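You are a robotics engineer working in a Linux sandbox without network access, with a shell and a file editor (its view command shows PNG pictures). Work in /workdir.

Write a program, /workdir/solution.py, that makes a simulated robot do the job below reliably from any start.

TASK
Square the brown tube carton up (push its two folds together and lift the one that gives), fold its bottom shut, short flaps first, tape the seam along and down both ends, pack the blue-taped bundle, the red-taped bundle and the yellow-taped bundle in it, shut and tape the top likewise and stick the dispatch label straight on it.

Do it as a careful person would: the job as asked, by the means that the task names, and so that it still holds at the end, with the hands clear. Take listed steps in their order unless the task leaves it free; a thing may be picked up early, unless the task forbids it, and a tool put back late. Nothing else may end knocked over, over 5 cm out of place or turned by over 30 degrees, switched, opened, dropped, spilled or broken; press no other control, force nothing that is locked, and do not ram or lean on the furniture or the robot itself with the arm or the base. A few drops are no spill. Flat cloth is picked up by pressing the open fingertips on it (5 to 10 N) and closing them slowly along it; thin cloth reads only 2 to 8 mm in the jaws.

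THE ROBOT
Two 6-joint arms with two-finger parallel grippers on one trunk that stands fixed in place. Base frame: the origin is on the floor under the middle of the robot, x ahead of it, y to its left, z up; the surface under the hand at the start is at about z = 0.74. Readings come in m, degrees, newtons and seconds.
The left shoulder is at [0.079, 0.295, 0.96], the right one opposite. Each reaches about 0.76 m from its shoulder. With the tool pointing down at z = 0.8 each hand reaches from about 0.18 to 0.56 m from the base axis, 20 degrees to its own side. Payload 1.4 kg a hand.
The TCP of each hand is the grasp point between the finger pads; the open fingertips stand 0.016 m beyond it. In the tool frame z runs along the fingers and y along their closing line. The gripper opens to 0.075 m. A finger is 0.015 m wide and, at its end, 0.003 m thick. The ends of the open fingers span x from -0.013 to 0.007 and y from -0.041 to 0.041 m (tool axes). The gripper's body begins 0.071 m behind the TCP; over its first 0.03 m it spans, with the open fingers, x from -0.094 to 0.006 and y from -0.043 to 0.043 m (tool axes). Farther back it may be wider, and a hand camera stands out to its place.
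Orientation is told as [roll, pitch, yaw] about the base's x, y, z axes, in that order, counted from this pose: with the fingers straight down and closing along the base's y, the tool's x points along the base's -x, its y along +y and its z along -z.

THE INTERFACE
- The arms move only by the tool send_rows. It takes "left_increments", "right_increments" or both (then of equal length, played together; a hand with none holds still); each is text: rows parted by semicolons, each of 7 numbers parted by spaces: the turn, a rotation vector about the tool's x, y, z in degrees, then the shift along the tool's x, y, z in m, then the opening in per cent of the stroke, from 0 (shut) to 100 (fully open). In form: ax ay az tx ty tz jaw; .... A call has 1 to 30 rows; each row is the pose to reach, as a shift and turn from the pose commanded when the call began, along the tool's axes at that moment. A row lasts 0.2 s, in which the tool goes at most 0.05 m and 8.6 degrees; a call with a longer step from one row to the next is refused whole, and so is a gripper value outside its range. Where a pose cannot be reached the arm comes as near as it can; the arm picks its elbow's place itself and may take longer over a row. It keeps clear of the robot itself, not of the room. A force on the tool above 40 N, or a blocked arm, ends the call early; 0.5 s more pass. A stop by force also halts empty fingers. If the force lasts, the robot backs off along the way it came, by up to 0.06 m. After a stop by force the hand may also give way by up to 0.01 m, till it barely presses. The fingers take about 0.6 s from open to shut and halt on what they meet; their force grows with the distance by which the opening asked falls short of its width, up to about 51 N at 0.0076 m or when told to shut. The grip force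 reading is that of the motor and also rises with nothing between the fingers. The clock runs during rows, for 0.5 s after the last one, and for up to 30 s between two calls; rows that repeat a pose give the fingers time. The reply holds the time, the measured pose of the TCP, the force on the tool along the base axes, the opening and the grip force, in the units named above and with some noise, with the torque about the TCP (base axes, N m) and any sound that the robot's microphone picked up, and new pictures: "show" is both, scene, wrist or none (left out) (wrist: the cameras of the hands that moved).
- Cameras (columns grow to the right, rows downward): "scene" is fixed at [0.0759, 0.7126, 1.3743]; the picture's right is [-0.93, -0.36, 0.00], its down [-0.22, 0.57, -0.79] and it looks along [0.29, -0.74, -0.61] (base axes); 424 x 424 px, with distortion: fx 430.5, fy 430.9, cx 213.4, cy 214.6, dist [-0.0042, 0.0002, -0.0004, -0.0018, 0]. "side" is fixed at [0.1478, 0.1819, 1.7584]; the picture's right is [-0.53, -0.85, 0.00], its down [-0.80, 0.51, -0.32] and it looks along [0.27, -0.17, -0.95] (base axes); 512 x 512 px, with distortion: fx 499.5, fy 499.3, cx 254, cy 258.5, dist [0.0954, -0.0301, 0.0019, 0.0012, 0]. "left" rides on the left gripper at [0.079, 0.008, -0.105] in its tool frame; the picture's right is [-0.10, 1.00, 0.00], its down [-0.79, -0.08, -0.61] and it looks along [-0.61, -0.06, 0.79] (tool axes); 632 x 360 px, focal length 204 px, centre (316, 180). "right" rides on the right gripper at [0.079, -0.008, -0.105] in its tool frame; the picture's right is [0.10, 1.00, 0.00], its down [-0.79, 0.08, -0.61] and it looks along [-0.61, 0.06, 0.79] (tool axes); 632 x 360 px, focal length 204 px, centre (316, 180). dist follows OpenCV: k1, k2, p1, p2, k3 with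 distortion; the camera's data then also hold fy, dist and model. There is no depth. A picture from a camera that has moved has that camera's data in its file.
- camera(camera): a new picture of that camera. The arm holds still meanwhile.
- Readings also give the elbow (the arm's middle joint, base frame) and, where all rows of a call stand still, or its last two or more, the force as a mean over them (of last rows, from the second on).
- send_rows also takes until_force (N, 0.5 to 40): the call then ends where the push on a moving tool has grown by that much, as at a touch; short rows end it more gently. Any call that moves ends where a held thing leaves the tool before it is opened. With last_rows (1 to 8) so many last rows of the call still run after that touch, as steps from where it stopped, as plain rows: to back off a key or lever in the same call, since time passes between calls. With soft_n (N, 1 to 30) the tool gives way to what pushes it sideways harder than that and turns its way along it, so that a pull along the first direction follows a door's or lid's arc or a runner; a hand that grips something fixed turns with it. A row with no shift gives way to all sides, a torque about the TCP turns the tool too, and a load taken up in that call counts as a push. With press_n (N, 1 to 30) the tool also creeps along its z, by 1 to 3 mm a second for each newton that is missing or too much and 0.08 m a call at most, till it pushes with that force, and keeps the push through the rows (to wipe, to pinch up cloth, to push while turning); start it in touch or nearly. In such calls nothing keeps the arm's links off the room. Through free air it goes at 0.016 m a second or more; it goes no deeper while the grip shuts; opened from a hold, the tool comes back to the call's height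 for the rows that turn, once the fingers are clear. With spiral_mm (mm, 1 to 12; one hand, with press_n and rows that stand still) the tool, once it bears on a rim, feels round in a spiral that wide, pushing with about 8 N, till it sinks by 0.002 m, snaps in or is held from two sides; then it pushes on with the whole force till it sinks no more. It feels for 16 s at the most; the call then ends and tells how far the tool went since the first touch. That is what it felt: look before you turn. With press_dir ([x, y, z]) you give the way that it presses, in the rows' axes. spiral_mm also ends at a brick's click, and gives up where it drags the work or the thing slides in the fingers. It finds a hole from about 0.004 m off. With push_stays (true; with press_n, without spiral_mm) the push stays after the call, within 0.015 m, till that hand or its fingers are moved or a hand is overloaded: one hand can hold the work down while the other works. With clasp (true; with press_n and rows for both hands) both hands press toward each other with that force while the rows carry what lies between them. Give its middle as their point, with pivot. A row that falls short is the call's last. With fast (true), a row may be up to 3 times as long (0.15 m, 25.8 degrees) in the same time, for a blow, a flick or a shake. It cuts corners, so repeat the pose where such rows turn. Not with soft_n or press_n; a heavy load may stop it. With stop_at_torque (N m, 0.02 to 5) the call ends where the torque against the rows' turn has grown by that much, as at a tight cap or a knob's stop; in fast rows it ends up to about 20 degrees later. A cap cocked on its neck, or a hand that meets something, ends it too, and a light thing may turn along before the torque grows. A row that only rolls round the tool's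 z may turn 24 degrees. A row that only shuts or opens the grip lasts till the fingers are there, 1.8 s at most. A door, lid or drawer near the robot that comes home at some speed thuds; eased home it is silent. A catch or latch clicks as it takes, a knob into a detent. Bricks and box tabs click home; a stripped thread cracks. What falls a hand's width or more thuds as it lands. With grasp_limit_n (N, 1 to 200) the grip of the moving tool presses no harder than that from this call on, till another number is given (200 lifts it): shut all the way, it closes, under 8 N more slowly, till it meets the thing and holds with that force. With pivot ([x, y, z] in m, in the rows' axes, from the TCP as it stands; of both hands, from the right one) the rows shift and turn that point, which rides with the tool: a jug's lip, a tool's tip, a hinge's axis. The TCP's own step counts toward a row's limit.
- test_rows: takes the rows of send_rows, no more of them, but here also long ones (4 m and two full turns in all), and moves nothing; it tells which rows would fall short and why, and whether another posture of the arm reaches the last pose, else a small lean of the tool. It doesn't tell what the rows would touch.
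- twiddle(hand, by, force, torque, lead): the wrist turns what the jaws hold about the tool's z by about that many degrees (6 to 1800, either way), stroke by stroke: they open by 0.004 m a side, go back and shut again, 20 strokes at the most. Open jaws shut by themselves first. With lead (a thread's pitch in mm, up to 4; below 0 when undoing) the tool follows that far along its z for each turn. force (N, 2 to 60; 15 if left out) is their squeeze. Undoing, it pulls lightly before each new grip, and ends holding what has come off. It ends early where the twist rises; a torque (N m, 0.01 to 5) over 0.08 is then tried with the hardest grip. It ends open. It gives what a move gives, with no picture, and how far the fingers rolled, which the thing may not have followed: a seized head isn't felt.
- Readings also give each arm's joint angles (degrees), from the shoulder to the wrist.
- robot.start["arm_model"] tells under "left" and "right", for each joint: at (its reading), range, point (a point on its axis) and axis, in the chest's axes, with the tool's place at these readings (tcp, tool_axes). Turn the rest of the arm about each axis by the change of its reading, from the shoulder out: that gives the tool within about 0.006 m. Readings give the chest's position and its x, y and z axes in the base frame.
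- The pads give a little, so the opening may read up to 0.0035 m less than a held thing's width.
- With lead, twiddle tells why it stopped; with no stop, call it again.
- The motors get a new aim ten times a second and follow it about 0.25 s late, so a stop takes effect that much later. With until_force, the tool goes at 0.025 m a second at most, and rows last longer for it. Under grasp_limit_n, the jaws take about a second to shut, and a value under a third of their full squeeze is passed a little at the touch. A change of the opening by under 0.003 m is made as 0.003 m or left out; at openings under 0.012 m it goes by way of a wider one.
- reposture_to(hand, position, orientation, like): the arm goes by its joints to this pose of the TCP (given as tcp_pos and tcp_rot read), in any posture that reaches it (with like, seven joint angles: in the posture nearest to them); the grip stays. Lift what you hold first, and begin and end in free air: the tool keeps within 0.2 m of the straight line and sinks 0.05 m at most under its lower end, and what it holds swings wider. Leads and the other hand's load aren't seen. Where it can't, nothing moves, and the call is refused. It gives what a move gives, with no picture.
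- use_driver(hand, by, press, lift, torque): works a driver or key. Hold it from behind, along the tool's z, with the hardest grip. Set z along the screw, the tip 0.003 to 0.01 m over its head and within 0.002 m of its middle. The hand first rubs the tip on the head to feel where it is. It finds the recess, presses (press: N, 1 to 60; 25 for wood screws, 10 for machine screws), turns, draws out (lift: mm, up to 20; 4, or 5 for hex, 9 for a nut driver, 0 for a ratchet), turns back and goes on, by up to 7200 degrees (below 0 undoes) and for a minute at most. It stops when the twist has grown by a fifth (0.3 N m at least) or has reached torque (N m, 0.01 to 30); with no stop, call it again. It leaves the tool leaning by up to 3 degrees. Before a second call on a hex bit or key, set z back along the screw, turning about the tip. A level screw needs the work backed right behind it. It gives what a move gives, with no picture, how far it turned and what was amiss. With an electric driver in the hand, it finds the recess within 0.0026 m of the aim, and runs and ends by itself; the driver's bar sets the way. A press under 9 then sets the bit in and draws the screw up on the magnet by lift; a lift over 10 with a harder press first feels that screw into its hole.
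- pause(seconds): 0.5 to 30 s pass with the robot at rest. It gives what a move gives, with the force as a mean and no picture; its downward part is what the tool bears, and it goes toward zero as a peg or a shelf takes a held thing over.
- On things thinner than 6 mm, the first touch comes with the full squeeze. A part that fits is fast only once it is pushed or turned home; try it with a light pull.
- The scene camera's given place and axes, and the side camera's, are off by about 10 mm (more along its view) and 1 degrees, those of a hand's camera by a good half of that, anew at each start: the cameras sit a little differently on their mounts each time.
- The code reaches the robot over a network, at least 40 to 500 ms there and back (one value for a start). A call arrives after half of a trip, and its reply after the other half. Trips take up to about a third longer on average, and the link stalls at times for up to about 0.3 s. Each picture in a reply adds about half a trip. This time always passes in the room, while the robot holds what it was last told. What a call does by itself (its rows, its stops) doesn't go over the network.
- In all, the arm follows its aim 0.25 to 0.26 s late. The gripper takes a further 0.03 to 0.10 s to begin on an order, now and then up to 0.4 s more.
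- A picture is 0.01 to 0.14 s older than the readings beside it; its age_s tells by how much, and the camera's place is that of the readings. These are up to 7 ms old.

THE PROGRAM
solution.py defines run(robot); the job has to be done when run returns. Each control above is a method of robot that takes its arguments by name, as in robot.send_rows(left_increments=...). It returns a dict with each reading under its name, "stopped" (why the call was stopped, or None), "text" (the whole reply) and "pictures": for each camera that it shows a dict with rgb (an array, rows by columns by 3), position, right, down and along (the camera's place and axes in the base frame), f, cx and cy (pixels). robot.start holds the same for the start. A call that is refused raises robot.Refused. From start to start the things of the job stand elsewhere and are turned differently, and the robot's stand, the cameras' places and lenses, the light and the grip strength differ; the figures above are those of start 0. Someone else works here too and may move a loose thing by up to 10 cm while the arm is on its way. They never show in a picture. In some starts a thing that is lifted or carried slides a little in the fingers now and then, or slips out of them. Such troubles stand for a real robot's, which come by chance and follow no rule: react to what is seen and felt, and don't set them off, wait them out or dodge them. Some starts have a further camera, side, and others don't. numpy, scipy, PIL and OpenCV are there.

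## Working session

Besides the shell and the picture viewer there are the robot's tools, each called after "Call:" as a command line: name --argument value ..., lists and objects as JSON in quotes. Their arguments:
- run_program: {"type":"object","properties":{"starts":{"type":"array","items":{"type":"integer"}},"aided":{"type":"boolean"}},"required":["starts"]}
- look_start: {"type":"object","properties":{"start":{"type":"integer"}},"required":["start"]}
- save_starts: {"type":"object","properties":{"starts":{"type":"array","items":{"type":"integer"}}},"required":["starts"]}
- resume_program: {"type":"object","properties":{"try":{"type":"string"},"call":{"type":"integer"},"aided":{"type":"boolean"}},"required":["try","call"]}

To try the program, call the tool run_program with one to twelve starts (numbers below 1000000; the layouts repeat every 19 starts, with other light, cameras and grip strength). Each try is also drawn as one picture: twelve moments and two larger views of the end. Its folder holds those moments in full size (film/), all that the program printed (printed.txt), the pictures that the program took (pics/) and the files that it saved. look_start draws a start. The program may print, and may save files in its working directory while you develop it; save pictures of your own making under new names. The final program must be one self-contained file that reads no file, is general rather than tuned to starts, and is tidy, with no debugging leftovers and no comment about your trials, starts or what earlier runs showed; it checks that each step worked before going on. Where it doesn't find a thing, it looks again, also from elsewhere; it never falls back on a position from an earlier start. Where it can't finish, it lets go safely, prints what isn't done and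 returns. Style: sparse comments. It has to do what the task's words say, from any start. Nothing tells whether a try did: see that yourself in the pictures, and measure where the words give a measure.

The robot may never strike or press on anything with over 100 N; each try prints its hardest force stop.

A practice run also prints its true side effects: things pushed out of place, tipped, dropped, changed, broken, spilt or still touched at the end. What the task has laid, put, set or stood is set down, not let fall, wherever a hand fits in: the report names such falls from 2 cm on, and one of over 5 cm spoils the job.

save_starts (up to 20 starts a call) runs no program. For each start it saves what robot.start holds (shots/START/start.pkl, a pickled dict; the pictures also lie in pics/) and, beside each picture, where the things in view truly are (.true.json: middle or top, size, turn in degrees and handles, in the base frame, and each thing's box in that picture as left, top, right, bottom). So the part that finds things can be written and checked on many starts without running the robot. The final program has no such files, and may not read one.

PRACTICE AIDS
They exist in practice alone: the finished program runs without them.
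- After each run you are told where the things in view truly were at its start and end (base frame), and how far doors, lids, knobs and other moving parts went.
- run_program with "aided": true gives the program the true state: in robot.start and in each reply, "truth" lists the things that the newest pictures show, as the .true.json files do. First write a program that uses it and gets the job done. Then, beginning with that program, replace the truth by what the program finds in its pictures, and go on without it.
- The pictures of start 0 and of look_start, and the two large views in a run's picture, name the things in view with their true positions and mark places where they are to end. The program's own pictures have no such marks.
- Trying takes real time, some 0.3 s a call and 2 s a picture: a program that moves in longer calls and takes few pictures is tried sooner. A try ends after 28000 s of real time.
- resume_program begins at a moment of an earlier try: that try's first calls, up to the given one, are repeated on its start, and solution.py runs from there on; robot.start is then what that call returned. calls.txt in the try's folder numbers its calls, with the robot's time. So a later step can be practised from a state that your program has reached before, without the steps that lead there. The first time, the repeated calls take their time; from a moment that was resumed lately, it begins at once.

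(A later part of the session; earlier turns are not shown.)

```bash
cd /workdir; ls; ls src; wc -l src/*
```

```text
__pycache__
col.py
crop.py
cs.py
dev
dry.py
ed.py
exp
feas.py
fing.py
fitk.py
gfit.py
gfit2.py
go.py
lay.py
lg
lib.py
mk.sh
mont.py
old
ov.py
p.py
pics
plan.py
reg.py
rs.py
runs
shots
solution.py
src
start0
study.py
study2.py
sv.py
t.py
t0.py
t1.py
tl.py
v
10_geometry.py
20_arm.py
30_motion.py
40_sight.py
50_things.py
60_looking.py
65_planning.py
70_opening.py
  196 src/10_geometry.py
  162 src/20_arm.py
  146 src/30_motion.py
  221 src/40_sight.py
  129 src/50_things.py
  224 src/60_looking.py
  198 src/65_planning.py
  303 src/70_opening.py
 1579 total
```

```bash
cd /workdir; cat src/10_geometry* src/20_arm*
```

```text
"""Squares a tube carton up, tapes its bottom, packs three bundles, tapes its top and labels it."""
import math
from types import SimpleNamespace

import cv2
import numpy as np
from scipy.sparse.csgraph import shortest_path
from scipy.spatial.transform import Rotation


class Trouble(Exception):
    """A step did not work."""


# ---------------------------------------------------------------- geometry (metres and degrees; all of it takes arrays)

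UP = np.array([0.0, 0.0, 1.0])
TABLE = 0.74


def vec(*parts):
    return np.stack(np.broadcast_arrays(*parts), -1).astype(float)


def column(*values):
    """Moments of a motion, laid across the candidates of a search."""
    return np.array(values, float)[:, None]


def norm(v):
    return np.linalg.norm(v, axis=-1)


def unit(v):
    return v / (norm(v)[..., None] + 1e-12)


def sin(deg):
    return np.sin(np.radians(deg))


def cos(deg):
    return np.cos(np.radians(deg))


def wrap(deg, period=360.0):
    return (deg + period / 2) % period - period / 2


def heading(v):
    return np.degrees(np.arctan2(v[..., 1], v[..., 0]))


def least(*scores):
    """For each candidate, its worst score over all moments."""
    return np.min(np.broadcast_arrays(*[s.min(0) if np.ndim(s) > 1 else s for s in scores]), 0)


def spin(axis, deg):
    R = np.zeros(np.shape(deg) + (3, 3))
    i, j = (axis + 1) % 3, (axis + 2) % 3
    R[..., axis, axis] = 1
    R[..., i, i] = R[..., j, j] = cos(deg)
    R[..., j, i] = sin(deg)
    R[..., i, j] = -R[..., j, i]
    return R


def rx(deg):
    return spin(0, deg)


def ry(deg):
    return spin(1, deg)


def rz(deg):
    return spin(2, deg)


def act(R, v):
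    v = np.asarray(v, float)
    return v @ R.T if R.ndim == 2 else np.einsum("...ij,...j->...i", R, v)


def flip(R):
    return np.swapaxes(R, -1, -2)


def rotvec(R):
    return Rotation.from_matrix(np.array(R).reshape(-1, 3, 3)).as_rotvec(degrees=True).reshape(R.shape[:-1])


def from_rotvec(v):
    return Rotation.from_rotvec(np.array(v, float).reshape(-1, 3), degrees=True).as_matrix().reshape(np.shape(v) + (3,))


class Pose:
    def __init__(self, p=(0, 0, 0), R=np.eye(3)):
        self.p, self.R = np.asarray(p, float), np.asarray(R, float)

    def __matmul__(self, other):
        if isinstance(other, Pose):
            return Pose(self @ other.p, self.R @ other.R)
        return act(self.R, other) + self.p

    def listed(self):
        shape = np.broadcast_shapes(self.p.shape[:-1], self.R.shape[:-2])
        places = np.broadcast_to(self.p, shape + (3,)).reshape(-1, 3)
        return [Pose(p, R) for p, R in zip(places, np.broadcast_to(self.R, shape + (3, 3)).reshape(-1, 3, 3))]

    def inv(self):
        return Pose(-act(flip(self.R), self.p), flip(self.R))

    def moved(self, x=0.0, y=0.0, z=0.0):
        return Pose(self.p + vec(x, y, z), self.R)

    def along(self, x=0.0, y=0.0, z=0.0):
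        return Pose(self @ vec(x, y, z), self.R)

    def turned(self, R):
        return Pose(self.p, self.R @ R)

    def blend(self, other, share):
        share = np.asarray(share, float)[..., None]
        return Pose(self.p + share * (other.p - self.p), self.R @ from_rotvec(share * rotvec(flip(self.R) @ other.R)))

    def gap(self, other):
        return norm(other.p - self.p), norm(rotvec(flip(self.R) @ other.R))

    @property
    def yaw(self):
        return heading(self.R[..., 0])


def spot(x, y, yaw, z=TABLE):
    return Pose(vec(x, y, z), rz(yaw))


def stacked(poses):
    return Pose([pose.p for pose in poses], [pose.R for pose in poses])


def nudge(values):
    return Pose(values[:3], from_rotvec(values[3:6]))


class Box:
    def __init__(self, pose, low, high):
        self.pose, self.half = pose.along(*np.add(low, high) / 2), np.subtract(high, low) / 2

    def distance(self, points):
        """From points, which run along their last axis but one, to the box; negative inside."""
        x, y, z = (points[..., k] - np.float32(self.pose.p[..., k, None]) for k in range(3))
        R, half = np.float32(self.pose.R)[..., None], np.float32(self.half)
        a, b, c = (np.abs(x * R[..., 0, k, :] + y * R[..., 1, k, :] + z * R[..., 2, k, :]) - half[k] for k in range(3))
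        outside = np.sqrt(np.maximum(a, 0) ** 2 + np.maximum(b, 0) ** 2 + np.maximum(c, 0) ** 2)
        return outside + np.minimum(np.maximum(np.maximum(a, b), c), 0)

    def points(self, count=(2, 2, 2)):
        grid = vec(*np.meshgrid(*[np.linspace(-h, h, n) if n > 1 else [0] for h, n in zip(self.half, count)])).reshape(-1, 3)
        return self.pose.p[..., None, :] + grid @ flip(self.pose.R)

    def hit(self, origin, rays):
        """How far each ray gets before it enters the box."""
        start, rays = self.pose.inv() @ origin, rays @ self.pose.R + 1e-9
        a, b = (-self.half - start) / rays, (self.half - start) / rays
        near, far = np.minimum(a, b).max(-1), np.maximum(a, b).min(-1)
        return np.where((near < far) & (near > 0), near, np.inf)


def spans(ranges):
    """A range is (low, wished, high[, weight]) or a fixed value. Gives the free ones' columns, and a way to name values."""
    free = {name: (*r, 4.0)[:4] for name, r in ranges.items() if isinstance(r, tuple)}
    return *np.array(list(free.values()), float).T, lambda values: SimpleNamespace(**{**ranges, **dict(zip(free, values))})


def search(score, enough=25.0, effort=1, **ranges):
    """Values whose scores are all good and that stay near the wished ones."""
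    low, wished, high, weight, named = spans(ranges)
    rng = np.random.default_rng(1)
    count = 40 * len(low) * effort
    trials = np.vstack([np.clip(wished, low, high), rng.uniform(low, high, (2 * count, len(low)))])
    kept = np.zeros((0, len(low) + 2))
    for step in range(5 + 2 * effort):
        scores = np.array([np.broadcast_to(part, len(trials)) for part in score(named(trials.T))])
        worth = np.where(scores > 0, -enough * np.expm1(-2 * np.abs(scores) / enough), 3 * scores).sum(0)
        worth -= (2 * (trials - wished) / (high - low + 1e-9)) ** 2 @ weight
        kept = np.vstack([kept, np.column_stack([trials, scores.min(0), worth])])
        kept = kept[np.argsort(-kept[:, -1])[:count // 10]]
        a, b, c = kept[rng.integers(len(kept), size=(3, count)), :-2]
        noise = rng.normal(size=a.shape) * (high - low) * 0.12 * 0.7 ** step
        trials = np.clip(a + 0.5 * (b - c) + noise * (rng.random(a.shape) < 0.5), low, high)
    best = named(kept[0, :-2])
    best.ease = kept[0, -2]
    return best


# ---------------------------------------------------------------- the arms' build

HANDS = ("left", "right")
OTHER = {"left": "right", "right": "left"}
ROOT = {"left": vec(0.06, 0.3, 0.96), "right": vec(0.06, -0.3, 0.96)}
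UPPER, FORE, FORE_BEND = 0.264, math.hypot(0.245, 0.06), math.atan2(0.06, 0.245)
WRIST_LINK, WRIST_TO_TCP = 0.074, vec(0.044, 0, 0.1663)
LOW, HIGH = vec(-148, -88, 2, -88, -88, -118), vec(148, 118, 175, 88, 88, 118)
DOWN = np.diag([-1.0, 1.0, -1.0])
STROKE = 0.075

# Points of the tool: the fingertips, the fingers' straight edge, the camera's front.
TIP, EDGE, LENS = vec(-0.002, 0, 0.016), vec(0.007, 0, -0.012), vec(0.085, 0, -0.103)

STIFFNESS = np.radians([80, 80, 80, 11, 10, 10])
FRICTION_LAG = vec(0.2, 0.42, 0.1, 0.15, 0.17, 0.18)
LAG_SPREAD = vec(0.25, 0.45, 0.3, 0.3, 0.3, 0.3)
LINK_GIVE = vec(0, 0.03, 0.02, 0.42, 0.45, 0.4)


def aim(yaw, lean=0.0, roll=0.0):
    """Fingers down with the camera behind them, leant toward the heading yaw, then rolled about themselves."""
    return rz(yaw) @ ry(-lean) @ DOWN @ rz(roll)


def with_point(point, place, R):
    """The tool's pose that has one of its points at a place."""
    return Pose(place - act(R, point), R)


def forward(hand, q):
    """The tool's pose, and a point and the axis of each joint."""
    R1 = rz(q[..., 0])
    R3 = R1 @ ry(q[..., 1] + q[..., 2] - 90)
    R4 = R3 @ ry(q[..., 3])
    R = R4 @ rz(q[..., 4]) @ rx(q[..., 5]) @ ry(90)
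    shoulder = ROOT[hand] + 0.02 * R1[..., 0]
    elbow = shoulder + UPPER * (R1 @ ry(q[..., 1]))[..., 2]
    knuckle = elbow + R3 @ vec(0.245, 0, 0.06)
    wrist = knuckle + WRIST_LINK * R4[..., 0]
    points = np.stack([shoulder - 0.02 * R1[..., 0], shoulder, elbow, knuckle, wrist, wrist], -2)
    axes = np.stack([R1[..., 2], R1[..., 1], R1[..., 1], R1[..., 1], R4[..., 2], R[..., 2]], -2)
    return Pose(wrist + R @ WRIST_TO_TCP, R), points, axes


def tool_at(hand, q):
    return forward(hand, q)[0]


def solve(hand, pose):
    """The joint angles for a pose, and the reach that is left."""
    wx, wy, wz = np.moveaxis(pose.p - pose.R @ WRIST_TO_TCP - ROOT[hand], -1, 0)
    q1 = np.arctan2(wy, wx)
    c, s = np.cos(q1), np.sin(q1)
    across = [c * pose.R[..., 1, k] - s * pose.R[..., 0, k] for k in range(3)]
    pitch = np.arctan2(-pose.R[..., 2, 2], c * pose.R[..., 0, 2] + s * pose.R[..., 1, 2])
    r = np.hypot(wx, wy) - 0.02 - WRIST_LINK * np.cos(pitch)
    z = wz + WRIST_LINK * np.sin(pitch)
    d = np.hypot(r, z)
    bend = np.arccos(np.clip((d * d - UPPER ** 2 - FORE ** 2) / (2 * UPPER * FORE), -1, 0.995))
    q2 = np.arctan2(r, z) - np.arctan2(FORE * np.sin(bend), UPPER + FORE * np.cos(bend))
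    q3 = bend + FORE_BEND
    q = vec(q1, q2, q3, pitch - q2 - q3 + math.pi / 2, np.arcsin(np.clip(across[2], -1, 1)), np.arctan2(across[0], across[1]))
    return wrap(np.degrees(q)), UPPER + FORE - 0.004 - d


def levers(hand, q, point):
    """The joint torques for a unit force along each base axis at a point of the tool."""
    tool, points, axes = forward(hand, q)
    return np.cross(axes, (tool @ point)[..., None, :] - points)


def pushing(hand, pose, force, point=TIP):
    """The command under which the soft arm stands at this pose while it pushes with this force."""
    q = solve(hand, pose)[0]
    return tool_at(hand, q + act(levers(hand, q, point), force) / STIFFNESS)


def sag(hand, q):
    """How far the links bend under their own weight, which the readings do not show."""
    tool, points, axes = forward(hand, q)
    middles = (points[..., 1:5, :] + points[..., 2:, :]) / 2
    centres = np.concatenate([middles, (tool @ vec(-0.03, 0, -0.1))[..., None, :]], -2)
    weights = np.triu(np.tile(vec(13.7, 9.8, 4.5, 3.9, 8.8), (6, 1)), -1)
    arms = np.cross(axes[..., None, :], centres[..., None, :, :] - points[..., None, :])[..., 2]
    return -(arms * weights).sum(-1) * LINK_GIVE


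# ---------------------------------------------------------------- room to move

FINGER = np.array([(-0.003, 0, 0.009, 0.007), (-0.008, 0.001, -0.008, 0.011), (-0.022, 0.004, -0.026, 0.014),
                   (-0.044, 0.008, -0.045, 0.015), (-0.010, 0.008, -0.050, 0.015), (-0.080, 0.013, -0.058, 0.012)])
HAND = np.array([(x, y, -0.086, 0.016) for x in (-0.079, -0.044, -0.009) for y in (-0.034, 0.034)]
                + [(-0.044, 0, -0.125, 0.034), (0.04, 0, -0.122, 0.01), (0.087, 0, -0.113, 0.019)])
WRIST = np.array([(0.074, 0, 0, 0.036), (0.08, 0, 0.03, 0.03), (0.071, 0, 0.065, 0.037)])
FOREARM = np.array([(0.248, 0, 0.057, 0.05), (0.2, 0, 0.062, 0.043), (0.15, 0, 0.066, 0.037), (0.1, 0, 0.06, 0.038), (0.032, 0, 0.054, 0.066)])
UPPER_ARM = np.array([(0, 0, 0.26, 0.047), (0, 0, 0.18, 0.058), (0, 0, 0.1, 0.055), (0, 0, 0.03, 0.06)])
FINGERS, GRIPPER = 2 * len(FINGER), 2 * len(FINGER) + len(HAND)
NOTHING = np.zeros((0, 4))
ARM_GAP = 0.008
SWEEP = vec(7, 7, 6, 4.5, 3.5, 2)
TABLE_TOP = Box(Pose(), (-1, -2, TABLE - 1), (2, 2, TABLE))
TRUNK = [Box(Pose(), (-0.06, -0.41, 0.775), (0.18, 0.41, 0.835)), Box(Pose(), (-0.082, -0.035, 0.8), (-0.012, 0.035, 1.8))] + [
    Box(Pose(root), (-0.05, -0.05, -0.13), (0.05, 0.05, 0.04)) for root in ROOT.values()]


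class Stance:
    """An arm at some joint angles, as balls that fill its fingers, its hand, what it holds and its links."""

    def __init__(self, hand, q, jaw=0.0, held=NOTHING, reach=1.0):
        self.hand, self.q, self.reach = hand, q, reach
        tool, points, _ = forward(hand, q)
        finger, base = FINGER + vec(0, jaw * STROKE / 200, 0, 0), rz(q[..., 0])
        links = [(tool.p, tool.R, np.vstack([finger, finger * vec(1, -1, 1, 1), HAND, held])),
                 (points[..., 3, :], base @ ry(q[..., 1:4].sum(-1) - 90), WRIST),
                 (points[..., 2, :], base @ ry(q[..., 1:3].sum(-1) - 90), FOREARM), (points[..., 1, :], base @ ry(q[..., 1]), UPPER_ARM)]
        centres = np.concatenate([p[..., None, :] + balls[:, :3] @ flip(R) for p, R, balls in links], -2)
        self.centres = np.moveaxis(np.ascontiguousarray(np.moveaxis(centres, -1, 0), np.float32), 0, -1)
        self.radii = np.float32(np.concatenate([balls[:, 3] for _, _, balls in links]))

    def gap(self, box, first=0):
        return 1000 * (box.distance(self.centres[..., first:-3, :]) - self.radii[first:-3]).min(-1)

    def apart(self, other):
        a, b = np.ascontiguousarray(self.centres), other.centres
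        squares = (a * a).sum(-1)[..., None] + (b * b).sum(-1)[..., None, :] - 2 * a @ np.ascontiguousarray(flip(b))
        gaps = np.sqrt(np.abs(squares)) - (self.radii[:, None] + other.radii)
        return 1000 * (gaps.reshape(*gaps.shape[:-2], -1).min(-1) - ARM_GAP)


def route(clearance, a, b, gap=25.0):
    """Joint angles that lead from a to b clear of everything, or None."""
    rng = np.random.default_rng(0)
    first, last = clearance(a) - 2, clearance(b) - 2
    far = lambda u, v: norm((u - v) * SWEEP)
    free = lambda q: clearance(q) > np.minimum(gap, np.minimum(first + 0.1 * far(q, a), last + 0.1 * far(q, b)))
    line = lambda u, v: np.linspace(u, v, 2 + int(far(u, v) / 6))
    if free(line(a, b)).all():
        return [a, b]
    for count in (120, 450):
        clouds = ((a, 20), (b, 20), (a, 60), (b, 60), ((a + b) / 2, 110))
        nodes = np.vstack([centre + rng.normal(size=(count, 6)) * size / SWEEP for centre, size in clouds])
        nodes = np.vstack([a, b, nodes[free(nodes)][:900]])
        cost = far(nodes[:, None], nodes) ** 1.3 + 60
        checked = set()
        for _ in range(count):
            before = shortest_path(cost, indices=0, return_predecessors=True)[1]
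            way = [1]
            while way[0] > 0:
                way.insert(0, before[way[0]])
            if way[0] < 0:
                break
            edges = set(zip(way, way[1:]))
            blocked = {edge for edge in edges - checked if not free(line(*nodes[list(edge)])).all()}
            if not blocked:
                return list(nodes[way])
            checked |= edges - blocked
            for i, j in blocked:
                cost[i, j] = cost[j, i] = 0
    return None
```

```bash
cd /workdir; cat src/30_motion*
```

```text
# ---------------------------------------------------------------- motion

class Arms:
    """Moves the arms in true coordinates: the joints' offsets are taken off orders and put on readings."""

    def __init__(self, robot):
        self.robot, self.reply = robot, robot.start
        self.offset = {hand: np.zeros(6) for hand in HANDS}
        self.told = {hand: self.reading(hand) for hand in HANDS}
        self.jaw = {hand: min(100.0, 100 * self.width(hand) / STROKE) for hand in HANDS}
        self.held = {hand: NOTHING for hand in HANDS}
        self.adrift = set(HANDS)
        self.boxes = {"trunk": TRUNK}
        self.heard = ""

    def reading(self, hand):
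        R = Rotation.from_euler("xyz", self.reply[hand + "_tcp_rot"], degrees=True).as_matrix()
        return Pose(self.reply[hand + "_tcp_pos"], R @ DOWN)

    def width(self, hand):
        return self.reply[hand + "_width"]

    def true_joints(self, hand, pose):
        q = solve(hand, pose)[0] + self.offset[hand]
        return q + sag(hand, q)

    def orders(self, hand, path):
        """What to command for a path; each joint is aimed a little beyond its goal, to make up for its friction."""
        before, lag = self.true_joints(hand, self.reading(hand)), 0.0
        for q in [solve(hand, pose)[0] for part in path for pose in part.listed()]:
            before, lag = q, np.clip(lag + 6 * (q - before), -1, 1)
            yield tool_at(hand, np.clip(q + lag * FRICTION_LAG - sag(hand, q) - self.offset[hand], LOW + 0.5, HIGH - 0.5))

    def tool(self, hand):
        return tool_at(hand, self.true_joints(hand, self.reading(hand)))

    def aimed(self, hand):
        return tool_at(hand, self.true_joints(hand, self.told[hand]))

    def felt(self, hand, point=TIP):
        """The force with which that point of the tool pushes, from how far the joints give."""
        q = self.true_joints(hand, self.reading(hand))
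        give = (self.true_joints(hand, self.told[hand]) - q) / LAG_SPREAD
        return np.linalg.lstsq(levers(hand, q, point) / (STIFFNESS * LAG_SPREAD)[:, None], give, rcond=None)[0]

    def stance(self, hand, pose=None, jaw=0.0, held=NOTHING):
        if pose is None:
            return Stance(hand, self.true_joints(hand, self.reading(hand)), self.jaw[hand], self.held[hand])
        q, reach = solve(hand, pose)
        return Stance(hand, q, jaw, held, reach)

    def obstacles(self, *without):
        return [box for name, group in self.boxes.items() if name not in without for box in group]

    def ease(self, *stances, beside=None, touch=(), avoid=(), without=()):
        """The least gap in mm, where a degree to a joint's limit counts as three; the fingers may touch some boxes."""
        boxes = self.obstacles("carton", *without)
        scores = [stances[0].apart(other) for other in (*stances[1:], beside) if other]
        for s in stances:
            q = s.q - self.offset[s.hand]
            scores += [3 * np.minimum(q - LOW, HIGH - q).min(-1), 1500 * s.reach]
            scores += [s.gap(box) for box in (*boxes, *avoid)] + [s.gap(box, FINGERS) for box in (TABLE_TOP, *touch)]
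        return least(*scores)

    def send(self, rows, **options):
        count = len(next(iter(rows.values())))
        for first in range(0, count, 30):
            parts, texts = {hand: todo[first:first + 30] for hand, todo in rows.items()}, {}
            for hand, part in parts.items():
                steps = self.told[hand].inv() @ stacked([pose for pose, _ in part])
                texts[hand + "_increments"] = ";".join("%.3f %.3f %.3f %.5f %.5f %.5f %.1f" % (*turn, *shift, jaw)
                                                       for turn, shift, (_, jaw) in zip(rotvec(steps.R), steps.p, part))
            self.reply = self.robot.send_rows(**texts, **options)
            self.heard += "".join(line for line in self.reply["text"].splitlines() if line.startswith("heard"))
            for hand, part in parts.items():
                self.told[hand], self.jaw[hand] = part[-1]
            if self.reply["stopped"] or "out of reach" in self.reply["text"]:
                self.told.update({hand: self.reading(hand) for hand in rows})
                self.adrift.update(rows)
                raise Trouble("a move was cut short (%s)" % (self.reply["stopped"] or "out of reach"))

    def move(self, speed=0.1, turn=30.0, jaw=None, **paths):
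        """The hands pass their poses in step."""
        paths = {hand: [self.told[hand], *self.orders(hand, path if isinstance(path, list) else [path])] for hand, path in paths.items()}
        rows = {hand: [] for hand in paths}
        for k in range(1, max(map(len, paths.values()))):
            legs = {hand: (path[min(k, len(path)) - 1], path[min(k, len(path) - 1)]) for hand, path in paths.items()}
            far, turned = np.max([a.gap(b) for a, b in legs.values()], 0)
            count = max(1, math.ceil(5 * max(far / speed, turned / turn)))
            for hand, (a, b) in legs.items():
                opening = (jaw or {}).get(hand, self.jaw[hand])
                rows[hand] += [(pose, opening) for pose in a.blend(b, np.arange(1, count + 1) / count).listed()]
        self.send(rows)

    def grip(self, hand, jaw, force=200):
        if jaw != self.jaw[hand]:
            self.send({hand: [(self.told[hand], jaw)]}, grasp_limit_n=force)

    def exact(self, tolerance=0.0012, speed=0.05, **poses):
        """Brings the tools closely to their poses in free air."""
        for _ in range(3):
            if poses:
                self.move(speed, **poses)
            poses = {hand: pose for hand, pose in poses.items() if (np.abs(self.tool(hand).p - pose.p) > tolerance).any()}

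    def feel_table(self, **poses):
        """Presses fingertips lightly on the table. Gives for each hand how much higher than reckoned it meets it."""
        self.move(0.05, **{hand: [pose.moved(z=0.008), pushing(hand, pose, -3 * UP)] for hand, pose in poses.items()})
        errors = {hand: (self.tool(hand) @ TIP - pose @ TIP)[2] for hand, pose in poses.items()}
        return {hand: error if error > -0.007 else 0.0 for hand, error in errors.items()}

    def anchor(self, hand):
        """After a stop the commanded pose is known only roughly; an absolute order settles it."""
        try:
            self.reply = self.robot.reposture_to(hand=hand, position=list(self.reply[hand + "_tcp_pos"]),
                                                 orientation=list(self.reply[hand + "_tcp_rot"]),
                                                 like=list(self.reply[hand + "_joint angles"]))
            self.adrift.discard(hand)
        except self.robot.Refused:
            pass

    def go(self, hand, goal, speed=0.24, without=(), load=0.0):
        """Travels to a pose round whatever is in the way."""
        if hand in self.adrift:
            self.told[hand] = self.reading(hand)
            self.anchor(hand)
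        other = self.stance(OTHER[hand])
        boxes = [TABLE_TOP, *self.obstacles(*without)]

        def clearance(q):
            s, read = Stance(hand, q, self.jaw[hand], self.held[hand]), q - self.offset[hand]
            return np.min([6 * np.minimum(read - LOW, HIGH - read).min(-1), s.apart(other)] + [s.gap(box) for box in boxes], 0)

        start = self.stance(hand).q if load else self.true_joints(hand, self.told[hand])
        way = route(clearance, start, solve(hand, goal)[0])
        if way is None:
            raise Trouble("no way for the %s hand" % hand)
        poses = []
        for a, b in zip(way, way[1:]):
            fine = np.linspace(a, b, 21)
            far, turned = 20 * np.max(tool_at(hand, fine[:-1]).gap(tool_at(hand, fine[1:])), 1)
            count = max(1, math.ceil(max(far / 0.19, turned / 33) / speed))
            poses += [tool_at(hand, np.linspace(a, b, count + 1)[1:]), tool_at(hand, b)]
        self.move(0.245, 42, **{hand: [pushing(hand, pose, load * UP) for pose in poses[:-1]]})
```

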